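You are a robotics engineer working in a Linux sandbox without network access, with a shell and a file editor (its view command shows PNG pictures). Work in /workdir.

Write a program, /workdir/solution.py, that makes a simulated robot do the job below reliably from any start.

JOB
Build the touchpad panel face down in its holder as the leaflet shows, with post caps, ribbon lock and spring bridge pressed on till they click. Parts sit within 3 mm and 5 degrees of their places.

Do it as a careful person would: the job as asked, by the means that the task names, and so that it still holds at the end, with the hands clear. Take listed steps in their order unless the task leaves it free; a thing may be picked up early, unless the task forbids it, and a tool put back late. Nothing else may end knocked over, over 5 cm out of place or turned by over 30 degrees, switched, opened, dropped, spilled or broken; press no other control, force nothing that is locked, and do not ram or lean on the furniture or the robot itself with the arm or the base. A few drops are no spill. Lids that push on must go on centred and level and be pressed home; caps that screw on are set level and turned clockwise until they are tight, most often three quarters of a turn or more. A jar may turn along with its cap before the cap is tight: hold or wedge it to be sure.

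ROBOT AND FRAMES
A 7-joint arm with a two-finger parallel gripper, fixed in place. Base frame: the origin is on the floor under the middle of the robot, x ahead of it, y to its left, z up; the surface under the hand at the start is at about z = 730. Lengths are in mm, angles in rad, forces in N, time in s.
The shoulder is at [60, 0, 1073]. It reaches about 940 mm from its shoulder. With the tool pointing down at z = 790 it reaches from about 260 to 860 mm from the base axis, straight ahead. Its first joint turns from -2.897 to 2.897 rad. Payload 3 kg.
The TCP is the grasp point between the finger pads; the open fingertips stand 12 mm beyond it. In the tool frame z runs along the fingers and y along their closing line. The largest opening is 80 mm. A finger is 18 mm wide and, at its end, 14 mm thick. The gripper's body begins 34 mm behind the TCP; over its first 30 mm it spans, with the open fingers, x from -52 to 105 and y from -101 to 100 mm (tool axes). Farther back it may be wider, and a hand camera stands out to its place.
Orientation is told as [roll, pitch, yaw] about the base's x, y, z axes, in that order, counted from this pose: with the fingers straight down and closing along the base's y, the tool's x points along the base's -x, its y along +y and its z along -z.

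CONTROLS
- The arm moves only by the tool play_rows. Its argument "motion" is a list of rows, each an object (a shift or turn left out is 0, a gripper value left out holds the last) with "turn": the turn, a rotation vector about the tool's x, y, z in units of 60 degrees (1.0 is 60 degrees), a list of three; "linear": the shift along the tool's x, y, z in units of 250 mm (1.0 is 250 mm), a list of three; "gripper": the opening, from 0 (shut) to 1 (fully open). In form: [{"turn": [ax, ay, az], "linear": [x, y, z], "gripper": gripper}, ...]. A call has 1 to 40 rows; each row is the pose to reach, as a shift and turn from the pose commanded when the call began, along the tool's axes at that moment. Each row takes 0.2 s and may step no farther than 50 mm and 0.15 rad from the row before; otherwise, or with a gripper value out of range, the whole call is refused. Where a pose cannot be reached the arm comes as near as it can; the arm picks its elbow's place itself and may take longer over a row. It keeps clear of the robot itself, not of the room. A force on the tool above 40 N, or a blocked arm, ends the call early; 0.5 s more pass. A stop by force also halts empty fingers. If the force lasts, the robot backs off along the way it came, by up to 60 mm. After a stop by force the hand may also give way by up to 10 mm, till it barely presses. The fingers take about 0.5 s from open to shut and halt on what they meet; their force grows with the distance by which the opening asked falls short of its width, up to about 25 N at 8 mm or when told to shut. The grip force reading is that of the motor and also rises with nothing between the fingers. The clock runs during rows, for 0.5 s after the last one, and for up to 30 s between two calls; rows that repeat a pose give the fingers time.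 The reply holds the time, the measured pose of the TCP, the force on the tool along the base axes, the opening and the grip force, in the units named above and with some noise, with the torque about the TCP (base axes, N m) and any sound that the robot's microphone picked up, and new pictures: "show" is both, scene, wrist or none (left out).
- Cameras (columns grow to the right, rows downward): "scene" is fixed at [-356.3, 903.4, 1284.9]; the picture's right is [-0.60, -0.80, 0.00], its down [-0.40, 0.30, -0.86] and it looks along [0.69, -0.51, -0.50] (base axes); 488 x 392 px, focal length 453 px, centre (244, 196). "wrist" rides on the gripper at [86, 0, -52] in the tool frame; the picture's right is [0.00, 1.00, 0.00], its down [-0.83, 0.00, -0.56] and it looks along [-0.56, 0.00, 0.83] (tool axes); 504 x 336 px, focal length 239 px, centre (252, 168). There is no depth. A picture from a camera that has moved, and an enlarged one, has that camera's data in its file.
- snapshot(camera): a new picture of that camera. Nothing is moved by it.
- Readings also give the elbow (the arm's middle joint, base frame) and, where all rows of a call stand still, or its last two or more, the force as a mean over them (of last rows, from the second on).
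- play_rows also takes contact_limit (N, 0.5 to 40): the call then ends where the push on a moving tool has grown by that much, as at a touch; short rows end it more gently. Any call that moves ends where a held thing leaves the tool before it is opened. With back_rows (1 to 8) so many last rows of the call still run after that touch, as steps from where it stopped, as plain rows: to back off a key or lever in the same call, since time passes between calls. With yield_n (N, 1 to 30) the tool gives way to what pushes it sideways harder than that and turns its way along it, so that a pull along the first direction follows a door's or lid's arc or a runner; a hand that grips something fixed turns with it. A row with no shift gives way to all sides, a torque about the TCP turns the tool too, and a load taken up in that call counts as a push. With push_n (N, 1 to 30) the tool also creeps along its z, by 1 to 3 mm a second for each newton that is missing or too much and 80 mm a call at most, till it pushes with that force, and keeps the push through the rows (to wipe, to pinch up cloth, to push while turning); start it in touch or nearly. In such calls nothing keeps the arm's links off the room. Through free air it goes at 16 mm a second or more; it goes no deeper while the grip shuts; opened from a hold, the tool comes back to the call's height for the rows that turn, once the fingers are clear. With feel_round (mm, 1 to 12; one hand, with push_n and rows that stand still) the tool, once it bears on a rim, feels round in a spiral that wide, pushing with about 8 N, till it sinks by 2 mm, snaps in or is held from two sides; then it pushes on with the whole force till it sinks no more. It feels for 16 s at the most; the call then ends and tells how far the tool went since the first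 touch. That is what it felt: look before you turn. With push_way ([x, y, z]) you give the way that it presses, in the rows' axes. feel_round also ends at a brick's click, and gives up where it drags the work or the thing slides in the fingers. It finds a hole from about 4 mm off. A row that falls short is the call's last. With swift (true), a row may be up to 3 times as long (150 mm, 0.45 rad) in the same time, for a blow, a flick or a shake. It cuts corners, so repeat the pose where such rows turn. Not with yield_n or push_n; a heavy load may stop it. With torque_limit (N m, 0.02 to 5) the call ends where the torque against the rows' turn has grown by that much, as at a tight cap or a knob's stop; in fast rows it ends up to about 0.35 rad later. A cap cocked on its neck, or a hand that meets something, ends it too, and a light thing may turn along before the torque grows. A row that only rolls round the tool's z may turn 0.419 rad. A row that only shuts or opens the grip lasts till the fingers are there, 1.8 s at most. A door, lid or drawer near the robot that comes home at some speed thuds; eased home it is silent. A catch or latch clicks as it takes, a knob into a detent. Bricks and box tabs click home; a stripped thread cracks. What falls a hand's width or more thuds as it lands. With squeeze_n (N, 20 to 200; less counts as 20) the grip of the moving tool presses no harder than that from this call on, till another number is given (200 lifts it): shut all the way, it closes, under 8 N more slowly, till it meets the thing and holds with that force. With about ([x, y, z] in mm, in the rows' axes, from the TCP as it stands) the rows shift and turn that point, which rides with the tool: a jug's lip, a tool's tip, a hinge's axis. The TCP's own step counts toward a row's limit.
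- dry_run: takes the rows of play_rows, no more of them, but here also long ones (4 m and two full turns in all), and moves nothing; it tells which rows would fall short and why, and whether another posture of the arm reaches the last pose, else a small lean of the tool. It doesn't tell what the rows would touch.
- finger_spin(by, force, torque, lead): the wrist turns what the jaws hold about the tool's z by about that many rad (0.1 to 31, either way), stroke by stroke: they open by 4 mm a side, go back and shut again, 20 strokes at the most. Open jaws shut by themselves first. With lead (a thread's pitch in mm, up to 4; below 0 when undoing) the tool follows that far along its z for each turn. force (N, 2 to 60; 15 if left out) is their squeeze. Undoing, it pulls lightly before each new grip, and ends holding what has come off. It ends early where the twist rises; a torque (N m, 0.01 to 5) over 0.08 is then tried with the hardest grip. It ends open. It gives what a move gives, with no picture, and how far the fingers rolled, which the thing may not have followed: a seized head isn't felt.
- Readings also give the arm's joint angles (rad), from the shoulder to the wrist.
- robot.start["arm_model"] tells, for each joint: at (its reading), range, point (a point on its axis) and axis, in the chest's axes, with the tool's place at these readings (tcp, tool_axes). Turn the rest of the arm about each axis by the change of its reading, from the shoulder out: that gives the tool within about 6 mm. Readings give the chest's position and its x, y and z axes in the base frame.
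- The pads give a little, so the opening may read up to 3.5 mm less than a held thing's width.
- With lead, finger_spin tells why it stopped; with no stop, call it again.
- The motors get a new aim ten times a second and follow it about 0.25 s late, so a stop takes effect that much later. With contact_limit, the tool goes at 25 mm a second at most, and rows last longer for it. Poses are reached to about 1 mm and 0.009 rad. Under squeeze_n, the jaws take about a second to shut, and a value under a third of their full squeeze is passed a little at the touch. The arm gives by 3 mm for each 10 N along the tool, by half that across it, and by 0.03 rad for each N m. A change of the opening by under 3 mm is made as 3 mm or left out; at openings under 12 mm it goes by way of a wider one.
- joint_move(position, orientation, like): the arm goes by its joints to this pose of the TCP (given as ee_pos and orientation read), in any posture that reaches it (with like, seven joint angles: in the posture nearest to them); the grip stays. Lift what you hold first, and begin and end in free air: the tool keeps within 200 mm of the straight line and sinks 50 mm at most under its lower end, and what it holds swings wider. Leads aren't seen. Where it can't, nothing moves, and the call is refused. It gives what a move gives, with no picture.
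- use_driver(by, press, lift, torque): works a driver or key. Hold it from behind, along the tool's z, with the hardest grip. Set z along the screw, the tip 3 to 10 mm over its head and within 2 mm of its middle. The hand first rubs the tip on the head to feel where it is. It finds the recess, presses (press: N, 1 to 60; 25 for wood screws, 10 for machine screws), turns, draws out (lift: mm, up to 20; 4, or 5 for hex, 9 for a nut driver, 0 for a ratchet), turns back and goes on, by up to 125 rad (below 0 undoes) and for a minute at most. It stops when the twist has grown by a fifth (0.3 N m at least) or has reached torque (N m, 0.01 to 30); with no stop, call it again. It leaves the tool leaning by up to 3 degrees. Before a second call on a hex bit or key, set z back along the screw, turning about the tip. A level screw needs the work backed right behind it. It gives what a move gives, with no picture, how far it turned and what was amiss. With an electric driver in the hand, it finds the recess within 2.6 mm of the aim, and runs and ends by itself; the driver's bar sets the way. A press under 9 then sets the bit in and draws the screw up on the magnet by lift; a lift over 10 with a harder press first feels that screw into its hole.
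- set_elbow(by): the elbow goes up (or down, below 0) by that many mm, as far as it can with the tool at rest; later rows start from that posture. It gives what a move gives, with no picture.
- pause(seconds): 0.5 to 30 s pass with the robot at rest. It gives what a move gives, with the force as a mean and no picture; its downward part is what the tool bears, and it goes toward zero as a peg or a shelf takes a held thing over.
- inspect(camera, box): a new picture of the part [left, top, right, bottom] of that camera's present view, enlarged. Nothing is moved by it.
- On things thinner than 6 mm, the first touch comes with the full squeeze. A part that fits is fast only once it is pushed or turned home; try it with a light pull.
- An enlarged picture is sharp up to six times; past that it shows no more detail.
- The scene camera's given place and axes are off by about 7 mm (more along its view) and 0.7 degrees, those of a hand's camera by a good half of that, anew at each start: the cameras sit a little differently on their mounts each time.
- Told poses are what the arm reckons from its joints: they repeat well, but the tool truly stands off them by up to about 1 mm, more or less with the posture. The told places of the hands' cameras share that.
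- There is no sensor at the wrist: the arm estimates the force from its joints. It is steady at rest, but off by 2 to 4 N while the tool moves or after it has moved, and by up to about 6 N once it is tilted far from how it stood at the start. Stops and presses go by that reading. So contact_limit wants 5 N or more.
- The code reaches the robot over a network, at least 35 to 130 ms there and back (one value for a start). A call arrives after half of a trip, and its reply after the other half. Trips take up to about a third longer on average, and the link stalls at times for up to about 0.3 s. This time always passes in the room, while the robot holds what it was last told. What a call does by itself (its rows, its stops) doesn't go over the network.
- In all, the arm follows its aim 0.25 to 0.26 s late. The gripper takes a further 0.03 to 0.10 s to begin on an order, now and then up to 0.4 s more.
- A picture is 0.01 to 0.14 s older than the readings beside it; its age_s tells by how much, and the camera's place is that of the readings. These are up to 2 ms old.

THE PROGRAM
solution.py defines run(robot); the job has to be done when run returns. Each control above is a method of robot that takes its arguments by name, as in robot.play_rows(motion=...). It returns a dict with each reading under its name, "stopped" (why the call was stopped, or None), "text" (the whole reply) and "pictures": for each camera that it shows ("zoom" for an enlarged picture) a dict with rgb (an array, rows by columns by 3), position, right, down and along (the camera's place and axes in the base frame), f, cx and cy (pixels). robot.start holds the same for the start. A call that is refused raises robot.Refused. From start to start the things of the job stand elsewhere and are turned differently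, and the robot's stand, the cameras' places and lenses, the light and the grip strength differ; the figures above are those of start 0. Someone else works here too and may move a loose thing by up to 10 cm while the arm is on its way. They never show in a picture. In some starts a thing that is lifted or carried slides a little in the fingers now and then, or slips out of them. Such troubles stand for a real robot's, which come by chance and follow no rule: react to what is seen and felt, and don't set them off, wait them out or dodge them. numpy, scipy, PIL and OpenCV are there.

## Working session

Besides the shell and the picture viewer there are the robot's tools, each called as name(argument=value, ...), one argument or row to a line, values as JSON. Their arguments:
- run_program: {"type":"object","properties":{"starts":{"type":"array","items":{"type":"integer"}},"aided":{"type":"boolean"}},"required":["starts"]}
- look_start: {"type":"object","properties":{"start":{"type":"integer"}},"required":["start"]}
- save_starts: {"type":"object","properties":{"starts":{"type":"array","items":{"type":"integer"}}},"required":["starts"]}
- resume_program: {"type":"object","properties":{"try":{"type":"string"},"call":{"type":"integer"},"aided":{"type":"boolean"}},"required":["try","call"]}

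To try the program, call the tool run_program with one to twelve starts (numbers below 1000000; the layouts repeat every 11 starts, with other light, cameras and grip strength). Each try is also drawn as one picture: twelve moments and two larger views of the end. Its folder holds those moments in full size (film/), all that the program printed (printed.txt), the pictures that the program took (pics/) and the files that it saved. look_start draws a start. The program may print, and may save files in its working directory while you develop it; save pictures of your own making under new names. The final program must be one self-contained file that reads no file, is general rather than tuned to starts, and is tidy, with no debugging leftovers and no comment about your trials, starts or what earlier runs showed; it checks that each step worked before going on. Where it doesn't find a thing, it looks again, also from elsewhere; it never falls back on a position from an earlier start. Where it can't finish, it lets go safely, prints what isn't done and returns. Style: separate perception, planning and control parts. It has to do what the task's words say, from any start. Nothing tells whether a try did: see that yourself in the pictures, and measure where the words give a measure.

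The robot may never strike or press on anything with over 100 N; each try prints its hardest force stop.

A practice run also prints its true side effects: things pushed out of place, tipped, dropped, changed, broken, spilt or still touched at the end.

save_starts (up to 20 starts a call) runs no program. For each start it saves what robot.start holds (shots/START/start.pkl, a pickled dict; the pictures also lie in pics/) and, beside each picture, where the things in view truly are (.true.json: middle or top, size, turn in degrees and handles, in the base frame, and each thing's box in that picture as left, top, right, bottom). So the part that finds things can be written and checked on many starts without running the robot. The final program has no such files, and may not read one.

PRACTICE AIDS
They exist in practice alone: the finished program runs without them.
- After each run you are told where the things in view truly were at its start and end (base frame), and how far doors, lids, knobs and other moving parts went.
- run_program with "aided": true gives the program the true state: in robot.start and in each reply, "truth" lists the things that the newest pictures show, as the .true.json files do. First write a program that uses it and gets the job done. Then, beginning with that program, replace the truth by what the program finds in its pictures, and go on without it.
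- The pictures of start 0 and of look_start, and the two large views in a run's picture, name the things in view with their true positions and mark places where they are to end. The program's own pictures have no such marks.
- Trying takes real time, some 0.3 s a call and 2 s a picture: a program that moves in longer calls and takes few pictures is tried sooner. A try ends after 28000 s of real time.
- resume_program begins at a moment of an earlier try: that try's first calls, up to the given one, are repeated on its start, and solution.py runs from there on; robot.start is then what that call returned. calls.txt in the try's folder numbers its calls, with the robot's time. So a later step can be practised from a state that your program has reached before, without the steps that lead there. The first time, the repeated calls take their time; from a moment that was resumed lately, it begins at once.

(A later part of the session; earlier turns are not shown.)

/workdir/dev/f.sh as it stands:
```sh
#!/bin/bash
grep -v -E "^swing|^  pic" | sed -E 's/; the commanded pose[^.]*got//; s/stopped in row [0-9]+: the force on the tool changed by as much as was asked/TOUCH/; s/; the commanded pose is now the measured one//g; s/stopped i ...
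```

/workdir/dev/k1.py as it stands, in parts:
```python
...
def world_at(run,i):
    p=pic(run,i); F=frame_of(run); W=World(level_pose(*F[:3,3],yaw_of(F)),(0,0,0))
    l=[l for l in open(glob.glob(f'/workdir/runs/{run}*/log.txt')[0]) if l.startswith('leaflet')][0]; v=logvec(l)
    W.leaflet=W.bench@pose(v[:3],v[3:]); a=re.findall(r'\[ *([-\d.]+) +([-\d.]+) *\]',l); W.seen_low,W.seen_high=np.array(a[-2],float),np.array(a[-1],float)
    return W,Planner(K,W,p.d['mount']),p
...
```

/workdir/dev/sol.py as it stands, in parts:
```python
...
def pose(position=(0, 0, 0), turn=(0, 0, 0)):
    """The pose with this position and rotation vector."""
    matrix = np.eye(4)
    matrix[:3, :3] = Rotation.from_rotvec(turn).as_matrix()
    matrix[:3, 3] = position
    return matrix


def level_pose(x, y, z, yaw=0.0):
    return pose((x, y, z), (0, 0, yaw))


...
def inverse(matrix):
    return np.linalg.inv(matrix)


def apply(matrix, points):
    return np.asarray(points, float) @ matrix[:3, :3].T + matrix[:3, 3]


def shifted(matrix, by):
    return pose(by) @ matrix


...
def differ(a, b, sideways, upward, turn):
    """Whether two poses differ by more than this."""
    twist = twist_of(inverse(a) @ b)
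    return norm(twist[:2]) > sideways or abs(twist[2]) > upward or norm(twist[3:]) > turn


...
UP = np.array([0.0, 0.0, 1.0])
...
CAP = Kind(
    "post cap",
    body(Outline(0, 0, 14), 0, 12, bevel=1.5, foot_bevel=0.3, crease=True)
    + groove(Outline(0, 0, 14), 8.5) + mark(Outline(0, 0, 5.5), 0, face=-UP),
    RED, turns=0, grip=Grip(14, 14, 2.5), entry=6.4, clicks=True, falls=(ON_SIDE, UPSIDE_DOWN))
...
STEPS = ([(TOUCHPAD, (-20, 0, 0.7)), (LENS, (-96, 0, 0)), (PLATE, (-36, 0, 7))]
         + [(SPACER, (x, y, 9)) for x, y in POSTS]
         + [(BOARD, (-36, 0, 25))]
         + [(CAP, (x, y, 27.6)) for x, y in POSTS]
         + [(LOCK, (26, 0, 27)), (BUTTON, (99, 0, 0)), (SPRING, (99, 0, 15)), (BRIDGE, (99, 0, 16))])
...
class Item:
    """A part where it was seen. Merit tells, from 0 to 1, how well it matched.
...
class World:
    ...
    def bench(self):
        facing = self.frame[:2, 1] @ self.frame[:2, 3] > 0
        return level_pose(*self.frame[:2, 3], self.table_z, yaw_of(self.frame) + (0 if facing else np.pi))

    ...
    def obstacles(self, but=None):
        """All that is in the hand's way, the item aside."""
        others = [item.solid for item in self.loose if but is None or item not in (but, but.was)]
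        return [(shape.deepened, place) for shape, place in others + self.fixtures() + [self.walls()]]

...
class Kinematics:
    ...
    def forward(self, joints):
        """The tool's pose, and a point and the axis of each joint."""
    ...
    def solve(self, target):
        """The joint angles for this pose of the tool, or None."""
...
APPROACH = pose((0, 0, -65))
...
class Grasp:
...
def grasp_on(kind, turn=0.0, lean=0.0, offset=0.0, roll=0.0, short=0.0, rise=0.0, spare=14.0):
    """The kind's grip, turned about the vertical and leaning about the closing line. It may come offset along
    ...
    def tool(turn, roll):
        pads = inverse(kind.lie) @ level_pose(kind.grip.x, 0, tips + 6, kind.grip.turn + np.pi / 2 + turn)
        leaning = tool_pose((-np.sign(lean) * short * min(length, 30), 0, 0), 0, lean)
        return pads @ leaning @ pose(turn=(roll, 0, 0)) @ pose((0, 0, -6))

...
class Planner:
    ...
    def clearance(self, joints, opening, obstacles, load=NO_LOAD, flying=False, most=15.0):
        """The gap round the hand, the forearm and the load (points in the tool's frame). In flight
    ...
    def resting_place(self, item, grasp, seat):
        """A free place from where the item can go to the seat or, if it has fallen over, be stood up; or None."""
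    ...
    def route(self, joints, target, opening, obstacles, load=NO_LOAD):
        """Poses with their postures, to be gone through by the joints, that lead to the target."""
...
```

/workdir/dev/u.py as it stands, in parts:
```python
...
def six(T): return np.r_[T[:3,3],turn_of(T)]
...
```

```bash
cd /workdir; tail -50 runs/030_start116/calls.txt | cut -c1-330; grep -l "was refused" runs/0*/log.txt; cat runs/030_start116/printed.txt
```

```text
384 583.6 s play_rows
385 583.7 s inspect
386 584.8 s play_rows
387 585.8 s play_rows
388 587.1 s play_rows
389 591.2 s play_rows
390 592.0 s play_rows
391 593.0 s play_rows
392 594.7 s play_rows
393 596.0 s play_rows
394 596.0 s inspect
395 629.9 s joint_move
396 630.7 s play_rows
397 630.8 s inspect
398 632.4 s play_rows
399 634.7 s play_rows
400 636.5 s play_rows
401 637.2 s play_rows
402 638.0 s play_rows
403 640.4 s play_rows
404 641.5 s play_rows
405 642.7 s play_rows
406 645.1 s play_rows
407 646.1 s play_rows
408 647.6 s play_rows
409 650.0 s play_rows
410 651.1 s play_rows
411 652.6 s play_rows
412 655.0 s play_rows
413 656.1 s play_rows
414 657.6 s play_rows
415 660.0 s play_rows
416 661.1 s play_rows
417 662.7 s play_rows
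418 665.1 s play_rows
419 666.2 s play_rows
420 668.0 s play_rows
421 670.4 s play_rows
422 671.4 s play_rows
423 673.2 s play_rows
424 675.6 s play_rows
425 676.6 s play_rows
426 678.5 s play_rows
427 681.0 s play_rows
428 682.0 s play_rows
429 708.2 s play_rows
430 709.4 s play_rows
431 711.2 s play_rows
432 712.4 s play_rows
433 712.4 s snapshot
runs/030_start116/log.txt
Trouble: the display lens slipped out of the fingers.
Trouble: the grey spacer slipped out of the fingers.
Trouble: the post cap slipped out of the fingers.
Trouble: the post cap slipped out of the fingers.
Trouble: joint_move was refused: it found no way there; nothing moved.
Trouble: joint_move was refused: it found no way there; nothing moved.
Trouble: joint_move was refused: it found no way there; nothing moved.
Trouble: joint_move was refused: it found no way there; nothing moved.
Trouble: joint_move was refused: it found no way there; nothing moved.
Trouble: joint_move was refused: it found no way there; nothing moved.
Trouble: joint_move was refused: it found no way there; nothing moved.
Trouble: joint_move was refused: it found no way there; nothing moved.
Stopped: the post cap could not be fitted. Not fitted: post cap, ribbon lock, door button, button spring, spring bridge.
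```

```bash
cd /workdir; cat dev/k1.py; for s in 91 94; do grep -n "could not be stood up" runs/030_start$s/log.txt; done; dev/f.sh 170 < runs/030_start91/log.txt | grep -B42 -A14 "could not be stood up"
```

```text
from u import *
st=ld('../shots/0/start.pkl'); K=Kinematics(st)
def world_at(run,i):
    p=pic(run,i); F=frame_of(run); W=World(level_pose(*F[:3,3],yaw_of(F)),(0,0,0))
    l=[l for l in open(glob.glob(f'/workdir/runs/{run}*/log.txt')[0]) if l.startswith('leaflet')][0]; v=logvec(l)
    W.leaflet=W.bench@pose(v[:3],v[3:]); a=re.findall(r'\[ *([-\d.]+) +([-\d.]+) *\]',l); W.seen_low,W.seen_high=np.array(a[-2],float),np.array(a[-1],float)
    return W,Planner(K,W,p.d['mount']),p
if __name__=='__main__':
    W,pl,p=world_at('021_start66',59)
    W.built=[Item(k,W.frame@pose(s)) for k,s in STEPS[:5]]
    kind=SPACER.lies[1]
    it=Item(kind,level_pose(209,423,W.table_z,np.radians(-15))@kind.lie)
    for yaw in (-15,75):
        it=Item(kind,level_pose(209,423,W.table_z,np.radians(yaw))@kind.lie)
        r=pl.tipping(it)
        if r is None: print('none'); continue
        g,place=r; a=it.pose@g.tool; a=shifted(a,3*UP)@pose((0,0,-45)); b=shifted(place@inverse(g.held),35*UP)
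        qa,qb=K.solve(a),K.solve(b); print(six(a),six(b),qa,qb,qa-qb,sep='\n')
        for u_ in np.linspace(0,1,11):
            q=qa+u_*(qb-qa); T=K.forward(q)[0]; print(round(u_,1),T[:3,3].round(),round(pl.clearance(q,11,W.obstacles(),most=60),1))
        q=qb+[-0.05, -0.15, 0.02, 0.46, -0.03, -0.91, -0.01]; print(six(K.forward(q)[0]))
        print([ (six(v).round(1),j) for v,j in pl.route(qa,b,11,W.obstacles(),apply(g.held,kind.shape.skin))])
647:FAIL the fallen ribbon lock could not be stood up
654:FAIL the fallen ribbon lock could not be stood up
examined ribbon lock [0.1 -0.2 0.0|0.000 0.000 0.005] True T0.1 0.5 -0.1 yaw -1 tilt 0
soft 19.6 [ 0.1 -0.1  0.1] 
take 1013.9 [0.5 0.5 0.3|-0.000 0.002 0.002] 19.4 26.8 None
INJECT ribbon lock 0.67 94
DROPPED ribbon lock None [ 18.511 -28.423  78.45 ]
FAIL the ribbon lock slipped out of the fingers
combed [[49.0, -94.0, 1.0], 3.14, 0.6, [46.0, -84.0, 5.0], 1.32, 0.26]
identified [ 49. -94.   1.] 3.14 0.79 0.94, 316, 0.81, 1.0, 0.0 T-0.4 -0.1 -0.1 yaw -0 tilt 180
recover [3.14, 0.3, 0.0, 0.12, 0.0, 0.0, 12.0], 2.7 False
soft 37.6 [ 0.4 -0.2 -2.1] 
take 1061.8 [-1.1 -0.1 -0.1|-0.003 -0.002 0.002] 37.4 25.5 None
set down [-0.6 0.7 -0.4|-0.001 -0.005 -0.002] [ 100. -160.    8.] 3.14
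combed [[99.0, -161.0, 1.0], 3.14, 0.75]
identified [  98. -161.    1.] 3.14 0.8 0.97, 316, 0.8, 1.0, 0.2 T?
recover tip False
soft 37.2 [0.2 0.  0.1] 
take 1115.1 [0.5 -0.3 -0.1|-0.001 0.001 -0.002] 37.2 26.0 None
set down [-0.2 -0.1 -0.5|0.003 -0.003 0.002] [  95. -158.    9.] 2.04
combed [[109.0, -170.0, 1.0], 3.14, 0.72]
identified [ 108. -169.    1.] 3.14 0.74 0.9, 316, 0.8, 1.0, 0.2 T?
recover tip False
soft 37.2 [ 0.4  0.1 -0.5] 
take 1164.7 [-0.5 -0.2 -0.7|0.000 0.001 -0.008] 37.2 25.7 None
set down [0.6 -0.2 -0.1|-0.003 -0.002 -0.001] [ 110. -171.    9.] 2.04
combed [[111.0, -171.0, 4.0], 1.57, 0.67, [103.0, -164.0, 4.0], 1.57, 0.43]
identified [ 110. -171.    4.] 1.57 0.71 0.85, 290, 0.81, 1.0, 0.3 T-0.2 0.6 0.0 yaw -1 tilt 90
recover tip False
soft 37.6 [0.1 0.1 0. ] 
take 1216.4 [0.5 0.1 -0.1|0.004 0.000 0.002] 37.6 25.9 None
set down [-0.6 -0.1 -0.2|0.000 -0.002 -0.002] [ 108. -169.   -1.] 0.47
combed [[107.0, -168.0, 1.0], 3.14, 0.73]
identified [ 107. -168.    1.] 3.14 0.73 0.88, 316, 0.81, 1.0, 0.2 T?
recover tip False
soft 37.2 [-0.1 -0.1  0.1] 
take 1264.9 [-0.1 -0.8 -0.6|0.007 0.001 -0.001] 37.2 25.4 None
set down [0.1 -0.3 0.8|-0.000 -0.002 -0.003] [ 109. -169.    9.] 2.04
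combed [[109.0, -169.0, 4.0], 1.57, 0.68, [101.0, -162.0, 4.0], 1.57, 0.42]
identified [ 109. -169.    4.] 1.57 0.74 0.89, 290, 0.81, 1.0, 0.3 T0.5 -0.3 0.1 yaw -1 tilt 90
recover tip False
soft 37.6 [-0.1  0.1 -0.1] 
take 1316.4 [0.1 -0.2 -0.3|-0.001 0.002 -0.000] 37.6 26.7 None
set down [-0.6 0.9 -0.3|0.001 -0.001 0.001] [ 106. -167.   -1.] 0.47
FAIL the fallen ribbon lock could not be stood up
combed [[105.0, -166.0, 1.0], 3.14, 0.75]
identified [ 104. -166.    1.] 3.14 0.77 0.93, 316, 0.8, 1.0, 0.1 T?
recover tip False
soft 37.2 [ 0.   0.8 -0.7] 
take 1367.3 [-0.0 0.2 -0.2|-0.003 0.001 -0.002] 37.2 25.8 None
set down [0.5 0.3 0.1|-0.001 -0.003 -0.003] [ 107. -168.    9.] 2.04
combed [[107.0, -168.0, 4.0], 1.57, 0.67, [99.0, -161.0, 4.0], 1.57, 0.42]
identified [ 106. -168.    4.] 1.57 0.73 0.88, 290, 0.81, 1.0, 0.2 T0.7 -0.3 0.0 yaw -0 tilt 90
recover tip False
soft 37.4 [0.1 0.  0. ] 
take 1419.4 [-0.1 -0.2 -0.8|-0.008 -0.002 -0.002] 37.4 26.3 None
set down [-0.9 1.1 -0.9|-0.001 0.003 -0.002] [ 104. -166.   -1.] 0.47
combed [[102.0, -166.0, 1.0], 3.14, 0.74]
identified [ 101. -166.    1.] 3.14 0.76 0.91, 316, 0.8, 1.0, 0.1 T?
```

```bash
cd /workdir; cat src/c_parts.py; sed -n 590,680p runs/030_start91/log.txt | grep -v ^swing | cut -c1-150
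```

```text
# ---------------------------------------------------------------------------
# The kit: what its parts look like, where they are gripped and where they go
# ---------------------------------------------------------------------------

HOLDER_HEIGHT = 6.0
POSTS = [(x, y) for x in (-121, 49) for y in (-43, 43)]

WINDOWS = together(hole(Outline(*window), 0.6, 3.6)
                   for window in ((-96, 0, 21.3, 61.3), (-20, 0, 97.3, 61.3), (99, 0, 36.3, 66.3)))
RIM = blocks(((0, -56.75, 270, 2.5), 0, 12.6), ((0, 56.75, 270, 2.5), 0, 12.6),
             ((-133.75, 0, 2.5, 116), 0, 12.6), ((133.75, 0, 2.5, 116), 0, 12.6))
COMPONENTS = blocks(((-58.5, 12, 21, 9), 1.2, 17.5), ((-59.5, -11, 16), 1.2, 7), ((-25, 40, 43, 15), 1.2, 14),
                    ((32.5, 0.5, 14, 23), 1.2, 4.5), ((-6.5, -42, 36, 7), 1.2, 8.7))


def post(x, y, low, high):
    outline = Outline(x, y, 5)
    return thinned(loft(outline, [(0, low), (0, high - 2.5), (1, high)]), 2) + body(outline, low, high).bulk()


def panel(top):
    """A thin sheet with a hole for each post."""
    outline = Outline(0, 0, 186, 104)
    return (body(outline, 0, top).bulk() + mark(outline, top)
            + together(thinned(mark(Outline(x, y, 6), top), 3) for x in (-85, 85) for y in (-43, 43)))


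FRAME = (WINDOWS + RIM + mark(Outline(0, 0, 270.5, 116.5), 12.6, step=4)
         + together(post(x, y, 5, 34) for x, y in POSTS)
         + together(post(99, y, 14, 24.5) + body(Outline(99, y, 10), 3, 14).bulk() for y in (-46, 46)))

# The holder's base and border, and the frame's floor round the button's window.
HOLDER = blocks(((0, 0, 302, 150), -HOLDER_HEIGHT, 0), ((0, -61.5, 284, 7), 0, 6), ((0, 61.5, 284, 7), 0, 6),
                ((-138.5, 0, 7, 130), 0, 6), ((138.5, 0, 7, 130), 0, 6), ((-27, 0, 216, 116), 0, 3.6),
                ((126, 0, 18, 116), 0, 3.6), ((99, -45.5, 36, 25), 0, 3.6), ((99, 45.5, 36, 25), 0, 3.6))

# The leaflet's sheet, in axes at the middle of its foot, and the room that it takes with its stand.
LEAFLET_WIDTH, LEAFLET_LENGTH, LEAFLET_LEAN = 420.0, 297.0, np.radians(30)
SHEET_PLACE = pose((0, 0, 4), (np.pi / 2 - LEAFLET_LEAN, 0, 0))
SHEET = body(Outline(0, LEAFLET_LENGTH / 2, LEAFLET_WIDTH, LEAFLET_LENGTH), -4, 0, step=6)
STAND = blocks(((0, 95, LEAFLET_WIDTH, 190), 0, 2),
               *(((0, (y + 190) / 2, 350, 190 - y), 0, 1.6 * y) for y in range(10, 150, 20)))

# Colours, as ranges of warmth, greenness and lightness against the table top.
BARE = ((-0.12, 0.10), (-0.07, 0.07), (-0.8, 0.35))
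WHITE = ((0.15, 0.55), (-0.12, 0.06), (0.12, 9))
METAL = ((0.15, 0.55), (-0.12, 0.06), (-0.4, 9))
GREY = ((0.08, 0.55), (-0.12, 0.05), (-0.9, 0.40))
BLACK = ((0.10, 0.65), (-0.15, 0.12), (-9, -0.05))
AMBER = ((0.28, 9), (-0.10, 0.5), (-0.6, 9))
ORANGE = ((0.60, 9), (-0.10, 0.7), (-9, 9))
OCHRE = ((0.50, 1.3), (0.00, 0.25), (-0.6, 9))
RED = ((0.45, 9), (-9, -0.16), (-1.2, 0.5))
BLUE = ((-9, -0.08), (-0.3, -0.03), (-1.0, 0.6))
GREEN = ((-0.4, 0.6), (0.10, 9), (-9, 0.2))


@dataclass
class Grip:
    """The block that a part is held by. The fingers close over its width, at this turn from the
    part's x axis and at x on it, with their tips at this height. Floor is the height of what is under them."""
    width: float
    length: float
    tips: float
    turn: float = 0.0
    x: float = 0.0
    floor: float = 0.0


@dataclass(eq=False)
class Kind:
    """A kind of part.

    turns: in how many ways it fits its seat, 0 for a round one.
    entry: the height over its seat at which it first meets its guides.
    tell: a patch (outline, height, colour) that only one of its two ends has.
    hides: a part that no longer shows once this one is in its place.
    falls: the turns about its y axis in which it may come to lie, besides upright.
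    fallen_grip: how it is gripped then, if not over its whole length.
    vivid: its colour without glare, where the usual one is too wide to pick it out among other things.
    lie, upright: for a kind that stands for a fallen part, its pose on a level and its true kind.
    """
    name: str
    shape: Shape
    colour: tuple
    turns: int
    grip: Grip
    entry: float
    clicks: bool = False
    tell: tuple = None
    hides: "Kind" = None
    falls: tuple = ()
    fallen_grip: Grip = None
    vivid: tuple = None
    lie: np.ndarray = field(default_factory=pose)
    upright: "Kind" = None

    @cached_property
    def corners(self):
        return apply(self.lie, np.vstack(self.shape.rims))

    @property
    def height(self):
        return self.corners[:, 2].max()

    @property
    def size(self):
        return 2 * np.abs(self.corners[:, :2]).max(0)

    @property
    def span(self):
        return np.sqrt(self.size.prod())

    @cached_property
    def lies(self):
        """This kind upright and fallen. A fallen part is gripped along the axis that it has turned about."""
        kinds = [self]
        for turn in self.falls:
            corners = apply(pose(turn=(0, turn, 0)), self.corners)
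            length, width, height = np.ptp(corners, axis=0)
            kinds.append(replace(self, lie=pose(-corners.min(0) - (length / 2, width / 2, 0), (0, turn, 0)),
                                 upright=self, falls=(), turns=1 if turn < np.pi else self.turns,
                                 grip=self.fallen_grip or Grip(width, length, max(height / 2 - 6, 2.5), np.pi / 2)))
        return kinds


ON_SIDE, UPSIDE_DOWN = np.pi / 2, np.pi

TOUCHPAD = Kind(
    "touchpad",
    body(Outline(0, 0, 106, 70), 3, 5) + body(Outline(0, 0, 96, 60), 0, 3).bulk()
    + body(Outline(46, 0, 4, 22), 5, 17).bulk() + thinned(body(Outline(46, 0, 7, 26), 17, 31, bevel=1.0), 2)
    + together(thinned(mark(Outline(x, y, 9), 5), 5) for x in (-40, -20, 0, 20) for y in (-20, 0, 20)),
    WHITE, turns=1, grip=Grip(7, 26, 16, x=46, floor=5), entry=3, tell=(Outline(46, 0, 4, 20), 25, GREEN))
LENS = Kind(
    "display lens",
    body(Outline(0, 0, 25.5, 65.3), 3.5, 13.7, crease=True, step=2) + body(Outline(0, 0, 20, 60), 0, 3.5).bulk()
    + mark(Outline(0, 0, 20, 60), 0, 2, -UP),
    AMBER, turns=2, grip=Grip(26, 66, 6.5), entry=3, falls=(ON_SIDE, UPSIDE_DOWN), vivid=ORANGE)
PLATE = Kind(
    "backing plate",
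    panel(1.2) + mark(Outline(-60, 0, 30, 70), 1.2) + mark(Outline(62, 0, 12, 30), 1.2)
    + body(Outline(0, 0, 47, 27), 1.2, 13).bulk(),
    METAL, turns=1, grip=Grip(28, 48, 4, turn=np.pi / 2, floor=2), entry=27, tell=(Outline(-60, 0, 22, 56), 1, BARE),
    hides=TOUCHPAD)
SPACER = Kind(
    "grey spacer",
    body(Outline(0, 0, 12), 0, 16, bevel=0.5, foot_bevel=0.5, crease=True)
    + mark(Outline(0, 0, 7), 16) + mark(Outline(0, 0, 7), 0, face=-UP),
    GREY, turns=0, grip=Grip(12, 12, 7), entry=25, falls=(ON_SIDE,))
BOARD = Kind(
    "circuit board",
    panel(1.2) + body(Outline(62, 0, 15.2, 32.8), 1.2, 5.2, crease=True) + COMPONENTS
    + body(Outline(0, 0, 31.4, 27), 1.2, 24) + body(Outline(0, 0, 18, 31), 1.2, 24.4).bulk(),
    OCHRE, turns=1, grip=Grip(32, 31, 10, floor=2), entry=9, tell=(Outline(62, 0, 12, 29), 5.5, WHITE))
CAP = Kind(
    "post cap",
    body(Outline(0, 0, 14), 0, 12, bevel=1.5, foot_bevel=0.3, crease=True)
    + groove(Outline(0, 0, 14), 8.5) + mark(Outline(0, 0, 5.5), 0, face=-UP),
    RED, turns=0, grip=Grip(14, 14, 2.5), entry=6.4, clicks=True, falls=(ON_SIDE, UPSIDE_DOWN))
LOCK = Kind(
    "ribbon lock",
    body(Outline(0, 0, 19.6, 37.4), 0, 13.6, crease=True, step=1.5) + mark(Outline(0, 0, 15.6, 33.4), 0, 1.5, -UP),
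    BLUE, turns=2, grip=Grip(20, 38, 5), entry=4, clicks=True, falls=(ON_SIDE, UPSIDE_DOWN))
BUTTON = Kind(
    "door button",
    body(Outline(0, 0, 41.8, 71.8), 3, 5, step=2) + body(Outline(0, 0, 35, 65), 0, 3).bulk()
    + body(Outline(0, 0, 27.9, 41.6), 5, 13.7) + thinned(body(Outline(0, 0, 8), 13.7, 24.5, bevel=1.5), 2),
    WHITE, turns=2, grip=Grip(28, 42, 8, floor=5), entry=3, falls=(np.radians(138),))
SPRING = Kind(
    "button spring",
    body(Outline(0, 0, 12.6), 0, 16, crease=True)
    + mark(Outline(0, 0, 10.2), 16) + mark(Outline(0, 0, 10.2), 0, face=-UP),
    GREY, turns=0, grip=Grip(13, 13, 4), entry=10, falls=(ON_SIDE,))
BRIDGE = Kind(
    "spring bridge",
    body(Outline(0, 0, 21.6, 103.8), 16, 20, bevel=0.5) + body(Outline(0, 0, 21.6, 38.8), 20, 26, bevel=0.5)
    + together(body(Outline(0, y, 21.3, 12), 0, 16) for y in (-46, 46)),
    BLACK, turns=2, grip=Grip(22, 104, 13), entry=9, clicks=True,
    falls=(ON_SIDE,), fallen_grip=Grip(39, 81, 6, turn=np.pi / 2, x=18.3))

# Kinds that look like another one from afar.
FROM_AFAR = {SPRING: SPACER}

# The leaflet's steps: each part with its seat in the frame's axes.
STEPS = ([(TOUCHPAD, (-20, 0, 0.7)), (LENS, (-96, 0, 0)), (PLATE, (-36, 0, 7))]
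         + [(SPACER, (x, y, 9)) for x, y in POSTS]
         + [(BOARD, (-36, 0, 25))]
         + [(CAP, (x, y, 27.6)) for x, y in POSTS]
         + [(LOCK, (26, 0, 27)), (BUTTON, (99, 0, 0)), (SPRING, (99, 0, 15)), (BRIDGE, (99, 0, 16))])


@lru_cache
def fingers(opening):
    """The two fingers in the tool's frame."""
    shape = Shape()
    for side in (-1, 1):
        shape += body(Outline(0, side * (opening / 2 + 7), 18, 14), -5.2, 11).bulk()
        for back in range(0, 30, 5):
            middle = side * (opening / 2 + 12.8 + 0.7 * back)
            shape += body(Outline(0, middle, 19, 11), -10.2 - back, -5.2 - back).bulk()
    return shape


@lru_cache
def sweep(opening):
    """Points on the face that the fingertips cover as they shut."""
    along, across = np.linspace(-9, 9, 9), np.linspace(-1, 1, opening // 2 + 15) * (opening / 2 + 14)
    return np.array(list(product(along, across, [11])))


def hand_body(mount):
    """The gripper's body with the camera, and the wrist, in the tool's frame."""
    x, y, z = mount[:3, 3]
    return blocks(((0, 0, 46, 206), -105, -33), ((-41, 0, 24, 36), -90, -44), ((50, 0, 56, 20), -95, -60),
                  ((x, y, 42, 34), z - 30, z + 12), ((0, 0, 106), -250, -105), ((0, -62, 70, 70), -148, -105))


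def finger_marks(opening):
    """The outlines of the finger pads that the wrist camera sees."""
    ends = np.array([[(9, 9.2, -4.5), (9, 9.2, 9)], [(9, 1.5, 10.2), (9, 12, 10.2)], [(-8.5, 1.5, -5), (-8.5, 6, -5)]])
    return Shape(edges=np.vstack([line(start, end, -UP, -UP, True, 1.0) for side in (-1, 1)
                                  for start, end in (ends + [0, opening / 2, 0]) * [1, side, 1]]))
  pic 150 close
  pic 151 close
identified [ 108. -169.    1.] 3.14 0.74 (0.9, 316, 0.8, 1.0, 0.2) T?
recover tip False
soft 37.2 [ 0.4  0.1 -0.5] 
take 1164.7 [-0.5 -0.2 -0.7|0.000 0.001 -0.008] 37.2 25.7 None
set down [0.6 -0.2 -0.1|-0.003 -0.002 -0.001] [ 110. -171.    9.] 2.04
  pic 152 comb
combed [([111.0, -171.0, 4.0], 1.57, 0.67), ([103.0, -164.0, 4.0], 1.57, 0.43)]
  pic 153 close
  pic 154 close
identified [ 110. -171.    4.] 1.57 0.71 (0.85, 290, 0.81, 1.0, 0.3) T(-0.2 0.6 0.0 yaw -1 tilt 90)
recover tip False
soft 37.6 [0.1 0.1 0. ] 
take 1216.4 [0.5 0.1 -0.1|0.004 0.000 0.002] 37.6 25.9 None
set down [-0.6 -0.1 -0.2|0.000 -0.002 -0.002] [ 108. -169.   -1.] 0.47
  pic 155 comb
combed [([107.0, -168.0, 1.0], 3.14, 0.73)]
  pic 156 close
  pic 157 close
identified [ 107. -168.    1.] 3.14 0.73 (0.88, 316, 0.81, 1.0, 0.2) T?
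recover tip False
soft 37.2 [-0.1 -0.1  0.1] 
take 1264.9 [-0.1 -0.8 -0.6|0.007 0.001 -0.001] 37.2 25.4 None
set down [0.1 -0.3 0.8|-0.000 -0.002 -0.003] [ 109. -169.    9.] 2.04
  pic 158 comb
combed [([109.0, -169.0, 4.0], 1.57, 0.68), ([101.0, -162.0, 4.0], 1.57, 0.42)]
  pic 159 close
  pic 160 close
identified [ 109. -169.    4.] 1.57 0.74 (0.89, 290, 0.81, 1.0, 0.3) T(0.5 -0.3 0.1 yaw -1 tilt 90)
recover tip False
soft 37.6 [-0.1  0.1 -0.1] 
take 1316.4 [0.1 -0.2 -0.3|-0.001 0.002 -0.000] 37.6 26.7 None
set down [-0.6 0.9 -0.3|0.001 -0.001 0.001] [ 106. -167.   -1.] 0.47
FAIL the fallen ribbon lock could not be stood up
  pic 161 comb
combed [([105.0, -166.0, 1.0], 3.14, 0.75)]
  pic 162 close
  pic 163 close
identified [ 104. -166.    1.] 3.14 0.77 (0.93, 316, 0.8, 1.0, 0.1) T?
recover tip False
soft 37.2 [ 0.   0.8 -0.7] 
take 1367.3 [-0.0 0.2 -0.2|-0.003 0.001 -0.002] 37.2 25.8 None
set down [0.5 0.3 0.1|-0.001 -0.003 -0.003] [ 107. -168.    9.] 2.04
  pic 164 comb
combed [([107.0, -168.0, 4.0], 1.57, 0.67), ([99.0, -161.0, 4.0], 1.57, 0.42)]
  pic 165 close
  pic 166 close
identified [ 106. -168.    4.] 1.57 0.73 (0.88, 290, 0.81, 1.0, 0.2) T(0.7 -0.3 0.0 yaw -0 tilt 90)
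recover tip False
soft 37.4 [0.1 0.  0. ] 
take 1419.4 [-0.1 -0.2 -0.8|-0.008 -0.002 -0.002] 37.4 26.3 None
set down [-0.9 1.1 -0.9|-0.001 0.003 -0.002] [ 104. -166.   -1.] 0.47
  pic 167 comb
combed [([102.0, -166.0, 1.0], 3.14, 0.74)]
```

```bash
cd /workdir/dev; cat n1.py; python3 n1.py 030_start91 150 151 153 154 156 157 159 160 165 166
```

```text
from u import *
# usage: n1.py run i j k ... -> montage of raw pics
r=sys.argv[1]; L=[label(pic(r,int(i)).rgb[:,:,::-1],f'{i} '+pic(r,int(i)).d['tag']) for i in sys.argv[2:]]
L=[cv2.resize(l,(504,336)) for l in L]
montage(L,'a.png',3 if len(L)!=4 else 2)
```

View /workdir/view/a.png

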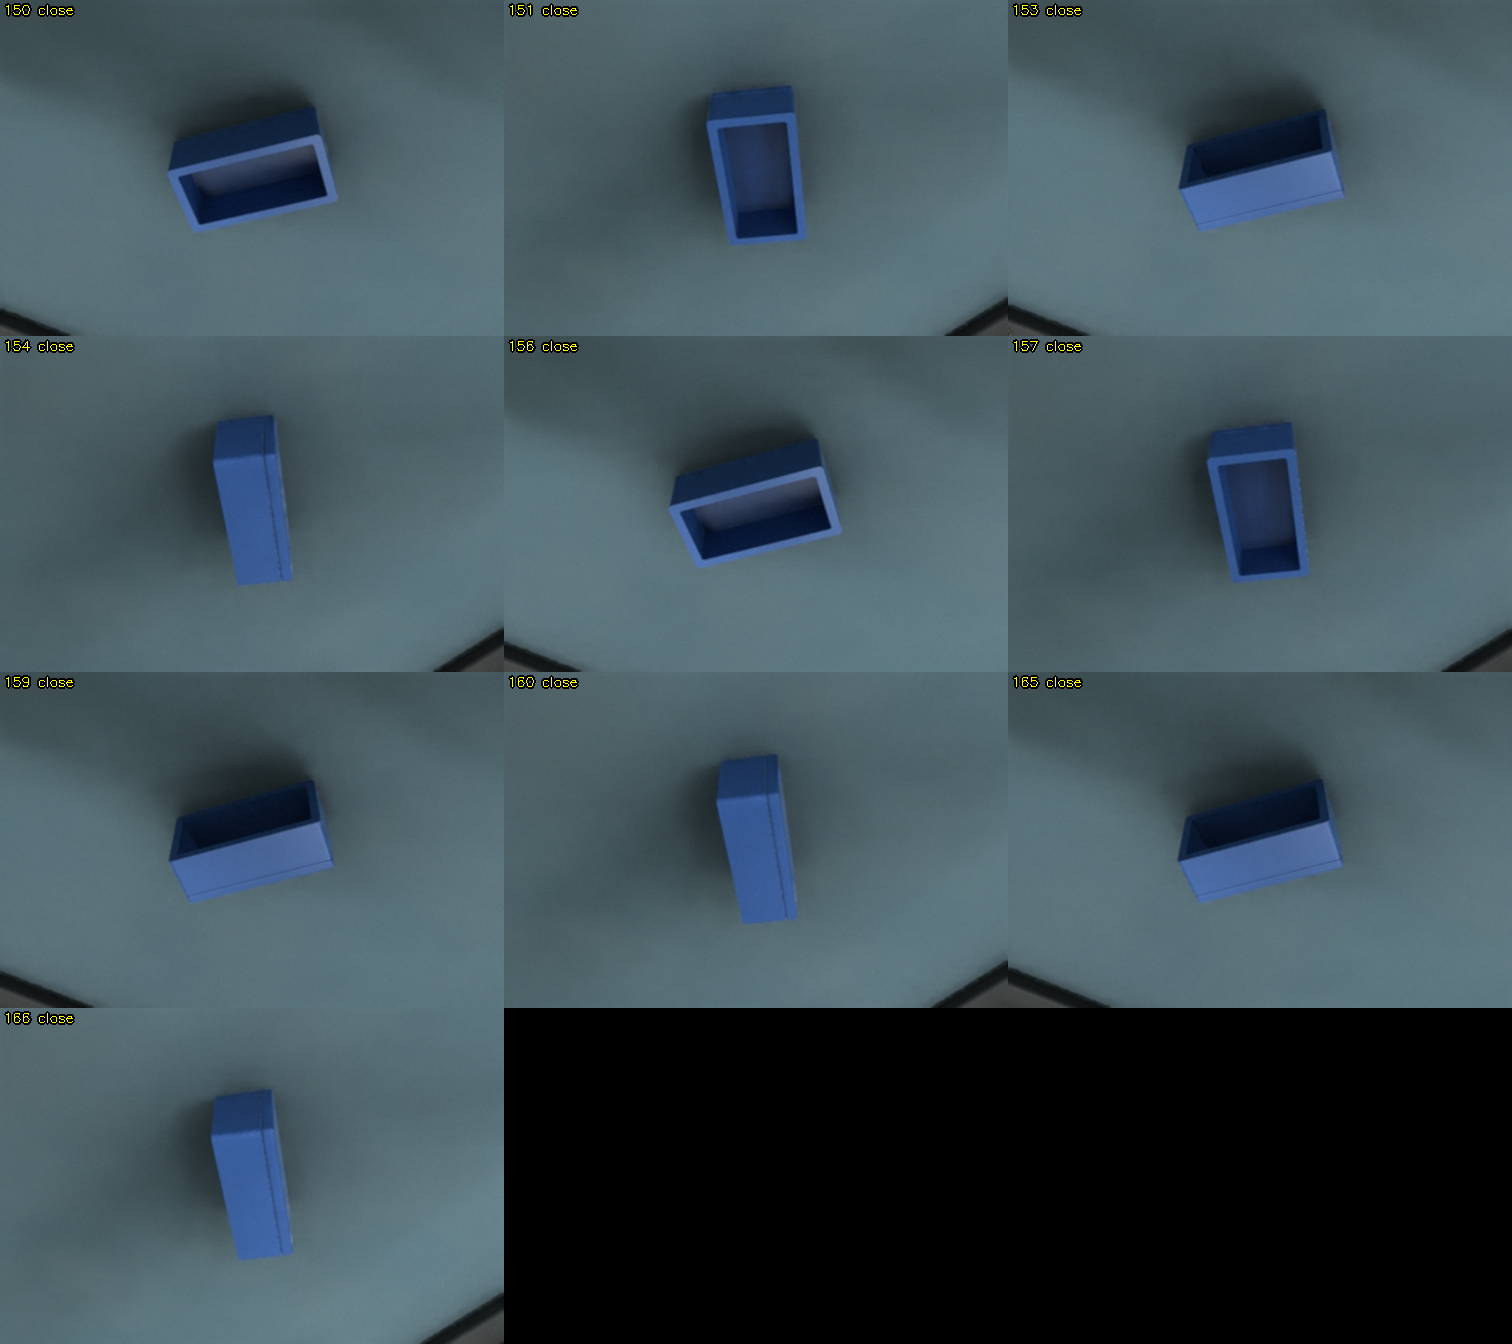

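```bash
cd /workdir; cat src/b_shapes.py | sed -n 1,169p; grep -h "identified" runs/0[23]*/log.txt | wc -l
```

```text
# ---------------------------------------------------------------------------
# Shapes: the edges and solids of things, with z up from their foot
# ---------------------------------------------------------------------------

UP = np.array([0.0, 0.0, 1.0])


@dataclass
class Outline:
    """A level rectangle, or a circle where only one size is given."""
    x: float
    y: float
    length: float
    width: float = None

    def corners(self, z, inset=0.0):
        if self.width is None:
            angles = np.linspace(0, 2 * np.pi, 32, endpoint=False)
            plan = (self.length / 2 - inset) * np.c_[np.cos(angles), np.sin(angles)]
        else:
            half = np.array([self.length, self.width]) / 2 - inset
            plan = half * [[-1, -1], [1, -1], [1, 1], [-1, 1]]
        return np.c_[plan + [self.x, self.y], np.full(len(plan), z)]

    def border(self, z, step, inset=0.0):
        """Points all round, at most about a step apart."""
        corners = self.corners(z, inset)
        if self.width is None:
            return corners[::2 if self.length < 40 else 1]
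        return np.vstack([np.linspace(a, b, int(norm(b - a) / step) + 1, endpoint=False)
                          for a, b in zip(corners, np.roll(corners, -1, 0))])


@dataclass
class Shape:
    """An edge row holds a point, its tangent, the normals of the two faces that
    meet there and whether it shows also when both of them are in view. A solid
    row holds the lowest and the highest corner and whether it is round."""
    edges: np.ndarray = field(default_factory=lambda: np.zeros((0, 13)))
    solids: np.ndarray = field(default_factory=lambda: np.zeros((0, 7)))

    def __add__(self, other):
        return Shape(np.vstack([self.edges, other.edges]), np.vstack([self.solids, other.solids]))

    def moved(self, x=0.0, y=0.0, z=0.0):
        return Shape(self.edges + np.r_[x, y, z, np.zeros(10)], self.solids + [x, y, z, x, y, z, 0])

    def bulk(self):
        """The solids alone: they hide other edges but show none of their own."""
        return Shape(solids=self.solids)

    @cached_property
    def core(self):
        """The solids less their bevelled tops: what hides the shape's own edges."""
        solids = self.solids.copy()
        solids[:, 5] = np.maximum(solids[:, 5] - 1.6, solids[:, 2] + 0.5)
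        return solids

    @cached_property
    def rims(self):
        """For each solid, points along the rims of its bottom and its top."""
        return [np.vstack([outline.border(z, 20) for z in (low, high)]) for outline, low, high in self.prisms()]

    @cached_property
    def skin(self):
        """Points all over the faces of the solids."""
        points = []
        for outline, low, high in self.prisms():
            half = min(outline.length, outline.width or np.inf) / 2
            step = np.clip(half / 2.1, 3.3, 8)
            points += [outline.border(z, step) for z in np.linspace(low, high, int((high - low) / 12) + 2)]
            points += [outline.border(z, step, inset) for z in (low, high) for inset in np.arange(step, half, step)]
        return np.vstack(points)

    @cached_property
    def deepened(self):
        """The solids drawn out downward, so that a thin one cannot pass between the points of a skin."""
        return Shape(solids=self.solids - [0, 0, 12, 0, 0, 0, 0])

    def prisms(self):
        for low, high, is_round in zip(self.solids[:, :3], self.solids[:, 3:6], self.solids[:, 6]):
            yield Outline(*(low + high)[:2] / 2, *(high - low)[:1 if is_round else 2]), low[2], high[2]


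def distance(points, shape, place, most=60.0):
    """How near the points come to the shape's solids: below 0 inside them, and no more than most."""
    points = apply(inverse(place), points)
    low, high = shape.solids[:, :3], shape.solids[:, 3:6]
    points = points[np.all((points > low.min(0) - most) & (points < high.max(0) + most), axis=1)]
    if not len(points):
        return most
    offsets = np.abs(points[:, None] - (low + high) / 2)
    is_round = shape.solids[:, 6] > 0
    offsets[:, is_round, 0] = norm(offsets[:, is_round, :2], 2)
    offsets[:, is_round, 1] = 0
    excess = offsets - (high - low) / 2
    return np.min(norm(np.maximum(excess, 0), 2) + np.minimum(excess.max(2), 0), initial=most)


def unit(vectors):
    return vectors / np.linalg.norm(vectors, axis=-1, keepdims=True)


def line(start, end, face_a, face_b, marked, step):
    count = int(np.clip(round(norm(end - start) / step), 1, 70))
    shares = (np.arange(count)[:, None] + 1.0) / (count + 1)
    rest = np.r_[unit(end - start), face_a, face_b, marked]
    return np.c_[start + shares * (end - start), np.tile(rest, (count, 1))]


def loft(outline, profile, marked=(), hollow=False, step=3.0):
    """The edges of a body with a profile of (inset, z) pairs. The rings whose
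    numbers are marked show as creases too."""
    rings = [outline.corners(z, inset) for inset, z in profile]
    outward = np.cross(unit(np.roll(rings[0], -1, 0) - rings[0]), UP) * (-1 if hollow else 1)
    faces = [np.tile(-UP, (len(outward), 1))]
    for (inset_a, z_a), (inset_b, z_b) in zip(profile, profile[1:]):
        faces.append(unit(outward * (z_b - z_a) + UP * (inset_b - inset_a) * (-1 if hollow else 1)))
    faces.append(np.tile(UP, (len(outward), 1)))
    rows = []
    for k, ring in enumerate(rings):
        for i, corner in enumerate(ring):
            rows.append(line(corner, ring[(i + 1) % len(ring)], faces[k][i], faces[k + 1][i], k in marked, step))
            if k and not hollow and corner[2] - rings[k - 1][i, 2] > 4:
                rows.append(line(rings[k - 1][i], corner, faces[k][i - 1], faces[k][i], False, min(step, 2)))
    return Shape(edges=np.vstack(rows))


def body(outline, low, high, bevel=0.0, foot_bevel=0.0, crease=False, step=3.0):
    profile = [(0, low + foot_bevel), (0, high - bevel)]
    if foot_bevel:
        profile.insert(0, (foot_bevel, low))
    if bevel:
        profile.append((bevel, high))
    shape = loft(outline, profile, [len(profile) - 1] if crease else [], step=step)
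    shape.solids = np.r_[outline.corners(low).min(0), outline.corners(high).max(0), outline.width is None][None]
    return shape


def hole(outline, low, high, step=3.0):
    return loft(outline, [(0, low), (0, high)], hollow=True, step=step)


def mark(outline, z, step=3.0, face=UP):
    """A change of colour on a level face."""
    ring = outline.corners(z)
    return Shape(edges=np.vstack([line(a, b, face, face, True, step) for a, b in zip(ring, np.roll(ring, -1, 0))]))


def groove(outline, z):
    """A line round an upright wall."""
    ring = outline.corners(z)
    ends = [(a, b, unit(np.cross(b - a, UP))) for a, b in zip(ring, np.roll(ring, -1, 0))]
    return Shape(edges=np.vstack([line(a, b, outward, outward, True, 3.0) for a, b, outward in ends]))


def thinned(shape, keep_every):
    return Shape(shape.edges[::keep_every], shape.solids)


def together(shapes):
    return sum(shapes, Shape())


def blocks(*prisms):
    """Solids without edges, each given by its outline's numbers, its bottom and its top."""
    return together(body(Outline(*outline), low, high).bulk() for outline, low, high in prisms)

1087
```

```bash
cd /workdir; sed -n 585,690p runs/030_start94/log.txt | grep -v -E "^swing|^soft|^take" | cut -c1-150
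```

```text
identified [220.  60.   1.] 3.14 0.83 (0.9, 316, 0.99, 1.0, 0.2) T(-0.0 0.2 0.3 yaw -0 tilt 180)
recover tip False
set down [-0.1 0.6 -0.1|-0.001 0.002 0.001] [223.  60.   9.] 2.04
  pic 137 comb
combed [([206.0, 59.0, 1.0], 3.14, 0.81)]
  pic 138 close
  pic 139 close
identified [206.  59.   1.] 3.14 0.87 (0.94, 316, 0.99, 1.0, 0.1) T(0.2 0.7 0.2 yaw -0 tilt 180)
recover ([0.0, 0.0, 0.0, 0.0, 0.0, 0.0, 12.0], 0.9) False
set down [-0.7 0.5 0.4|0.002 0.000 0.000] [220.  60.   8.] 3.14
  pic 140 comb
combed [([221.0, 60.0, 1.0], 3.14, 0.73)]
  pic 141 close
  pic 142 close
identified [221.  60.   1.] 3.14 0.87 (0.94, 316, 0.99, 1.0, 0.1) T?
recover tip False
set down [-0.1 0.5 0.3|-0.000 -0.001 -0.001] [223.  60.   9.] 2.04
  pic 143 comb
combed [([206.0, 59.0, 1.0], 3.14, 0.81)]
  pic 144 close
  pic 145 close
identified [205.  60.   1.] 3.14 0.88 (0.95, 316, 0.99, 1.0, 0.2) T(0.2 0.1 0.3 yaw -0 tilt 180)
recover ([0.0, 0.0, 0.0, 0.0, 0.0, 0.0, 12.0], 0.9) False
set down [-0.0 0.7 -0.2|0.003 -0.001 0.004] [220.  60.   8.] 3.14
  pic 146 comb
combed [([220.0, 60.0, 1.0], 3.14, 0.79)]
  pic 147 close
  pic 148 close
identified [220.  60.   1.] 3.14 0.88 (0.96, 316, 0.98, 1.0, 0.0) T(0.2 0.8 0.2 yaw -0 tilt 180)
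recover tip False
set down [-0.3 -0.1 -2.1|-0.004 0.004 0.001] [223.  60.   9.] 2.04
FAIL the fallen ribbon lock could not be stood up
  pic 149 comb
combed [([205.0, 61.0, 1.0], 3.14, 0.81)]
  pic 150 close
  pic 151 close
identified [206.  60.   1.] 3.14 0.89 (0.96, 316, 0.99, 1.0, 0.2) T(-0.5 0.6 0.3 yaw -0 tilt 180)
recover ([0.0, 0.0, 0.0, 0.0, 0.0, 0.0, 12.0], 0.9) False
DROPPED ribbon lock the held thing left the tool; the commanded pose is now the measured one [218.767  59.252  49.569]
FAIL the ribbon lock slipped out of the fingers
  pic 152 comb
combed [([209.0, 61.0, 1.0], 3.14, 0.82)]
  pic 153 close
  pic 154 close
identified [210.  61.   1.] 3.14 0.87 (0.94, 316, 0.98, 1.0, 0.2) T(-0.7 0.4 0.3 yaw 0 tilt 180)
recover tip False
set down [1.2 -0.9 -0.2|0.002 0.001 0.006] [213.  61.   9.] 2.09
  pic 155 comb
combed [([197.0, 61.0, 1.0], 3.14, 0.82)]
  pic 156 close
```

```bash
cd /workdir/dev; cat > r7.py <<'EOF'
from k1 import *
run='030_start116'; n=len(glob.glob(f'/workdir/runs/{run}/d/*.pkl'))
W,pl,p=world_at(run,n-2); print(p.d['tag'],p.d['q'],K.limits.T)
W.built=[Item(k,W.frame@pose(s)) for k,s in STEPS[:11]]
it=Item(CAP,W.bench@level_pose(99,-84,0,0)); 
for yaw in np.arange(0,6.3,.13):
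    it.pose=W.bench@level_pose(99,-84,0,yaw); g=grasp_on(CAP,5.24,.4,-6,-.12,0,0,12)
    if not differ(it.pose@g.tool@APPROACH,p.tool,8,8,.1): print(yaw); break
seat=W.frame@pose(STEPS[11][1])
place=pl.resting_place(it,g,seat); print(apply(inverse(W.bench),place[:3,3]))
a=shifted(shifted(it.pose@g.tool,3*UP)@pose((0,0,-45)),12*UP); b=shifted(place@inverse(g.held),40*UP)
qa,qb=K.solve(a),K.solve(b); print(six(a),six(b),qa,qb,sep='\n')
for v,j in pl.route(qa,b,13,W.obstacles(),apply(g.held,CAP.shape.skin)): print(six(v),j)
for u_ in np.linspace(0,1,11):
    q=qa+u_*(qb-qa); T=K.forward(q)[0]; print(round(u_,1),T[:3,3].round(),round(pl.clearance(q,11,W.obstacles(),most=60),1))
pickle.dump((b,qb),open('/tmp/b.pkl','wb'))
EOF
python3 r7.py; cat x_resume.py mk_resume.py | head -40
```

```text
post cap table [ 0.703  0.271 -0.037  2.519  2.244  0.096 -2.115] [[-2.822 -1.688 -2.822  0.6   -2.822 -0.536 -3.608]
 [ 2.822  1.688  2.822  2.997  2.822  3.084  2.037]]
0.78
[ 140. -100.    0.]
[419.984 214.55  804.586  -0.752   2.666   0.307]
[446.432 193.527 789.137  -0.58    2.686   0.118]
[ 0.666  0.296  0.     2.487  2.267  0.084 -2.138]
[ 0.486  0.401  0.     2.769  0.057 -0.429  0.004]
[446.432 193.527 789.137  -0.58    2.686   0.118] [ 0.486  0.401  0.     2.769  0.057 -0.429  0.004]
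0.0 [420. 215. 805.] 57.6
0.1 [425. 186. 800.] 60.0
0.2 [433. 162. 798.] 60.0
0.3 [443. 144. 797.] 60.0
0.4 [454. 133. 798.] 60.0
0.5 [464. 129. 798.] 60.0
0.6 [471. 131. 798.] 60.0
0.7 [474. 140. 797.] 60.0
0.8 [472. 155. 795.] 56.6
0.9 [463. 173. 792.] 48.3
1.0 [446. 194. 789.] 42.5


class _P:
    def __init__(s,r):
        s._r=r; s.start=dict(r.start); s.start.setdefault('arm_model',{'at': [0.64822, -0.73391, -0.29304, 2.69252, -0.21171, 1.17007, 0.51191], 'range': [[-2.86234, 2.86234], [-1.72788, 1.72788], [-2.86234, 2.86234], [0.10472, 3.03687], [-2.86234, 2.86234], [-0.57596, 3.12414], [-3.64774, 2.07694]], 'point': [[60.0, 0.0, 0.0], [60.0, 0.0, 0.0], [-108.7, -127.8, 234.6], [-47.6, -111.4, 287.6], [296.6, 62.0, 211.8], [296.6, 62.0, 211.8], [373.3, 105.1, 104.8]], 'axis': [[0.0, 0.0, 1.0], [-0.6038, 0.7971, 0.0], [-0.5339, -0.4044, 0.7426], [-0.4071, 0.8926, 0.1935], [0.8027, 0.4507, -0.3905], [-0.4896, 0.8719, 0.0], [-0.0005, -0.0003, -1.0]], 'slides': [False, False, False, False, False, False, False], 'tcp': [373.3, 105.0, 4.8], 'tool_axes': [[-1.0, 0.0002, 0.0005], [0.0002, 1.0, -0.0003], [-0.0005, -0.0003, -1.0]]}); s.start['pictures']=r.snapshot(camera='wrist')['pictures']
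    def __getattr__(s,k): return getattr(s._r,k)
def _bear(A):
    A.arm.mount=np.array([[0.007333803375559709, -0.8237370935676133, -0.5669245240848462, 85.21667833853891], [0.9999665715954347, 0.0039914873282848075, 0.007136085802481027, -0.4093399532562052], [-0.0036153865244062506, -0.5669579073526438, 0.8237388301340358, -53.370079351652194], [0.0, 0.0, 0.0, 1.0]]); W=A.world=World(np.array([[0.7073882691671995, 0.7068251811053661, 0.0, 419.8], [-0.7068251811053661, 0.7073882691671995, -0.0, 434.3], [-0.0, 0.0, 1.0, 735.7], [0.0, 0.0, 0.0, 1.0]]),(-0.3808939754962921, 0.06280045211315155, 4.8284912109375))
    W.leaflet=W.bench@pose([2.7, 196.3, 0.0],[0.0, 0.0, 0.027]); W.seen_low,W.seen_high=np.array([-807.314, -248.028]),np.array([541.522, 424.351])
    W.built=[Item(k,W.frame@pose(s)) for k,s in STEPS[:12]]; A.steps=A.steps[12:12+1]; A.planner=Planner(A.kinematics,W,A.arm.mount)
    dbg('mount', twist_of(A.arm.mount), 'frame', twist_of(W.frame))
    A.free_hand(W.frame); _sv(A,[k for k,_ in STEPS[12+1:]]); A.stray=Item(A.steps[0][0],W.frame@pose([19.439, 4.465, 78.55])); A.skip=True
_sv=Scout.survey
def _sv2(A,kinds):
    if A.__dict__.pop('skip',False): return
    _sv(A,kinds)
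Scout.get_bearings=_bear; Scout.survey=_sv2
_run2=run
def run(robot): _run2(_P(robot))
"""usage: mk_resume.py RUN LOGLINE-TIME [stop_after_steps]: writes dev/x_resume.py, to go on from the call that ended at that robot time"""
from u import *
run,t=sys.argv[1],float(sys.argv[2]); stop=int(sys.argv[3]) if len(sys.argv)>3 else 99
L=open(f'/workdir/runs/{run}/log.txt').read().split('\n')
steps=[l for l in L if l.startswith('STEP') and float(l.split()[-1])<=t]; n=len(steps)-1
P=pics(run,'survey'); m=P[0].d['mount']; F=frame_of(run); F=level_pose(*F[:3,3],yaw_of(F))
o=[p for p in pics(run,'cal')][0]; table=table_tone(pic(run,o.i-1,m),F)
l=[l for l in L if l.startswith('leaflet')][0]; v=logvec(l); a=re.findall(r'\[ *([-\d.]+) +([-\d.]+) *\]',l)
drop=None; now=0
for l in L:
    mm=re.match(r'(swing|take) ([\d.]+)',l)
    if mm: now=float(mm.group(2))
    if l.startswith('DROPPED') and now<=t: drop=[float(x) for x in re.findall(r'\[([^\]]*)\]',l)[-1].split()]
st=ld('/workdir/shots/0/start.pkl')
open('/workdir/dev/x_resume.py','w').write(f'''

class _P:
    def __init__(s,r):
        s._r=r; s.start=dict(r.start); s.start.setdefault('arm_model',{st['arm_model']!r}); s.start['pictures']=r.snapshot(camera='wrist')['pictures']
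    def __getattr__(s,k): return getattr(s._r,k)
def _bear(A):
```

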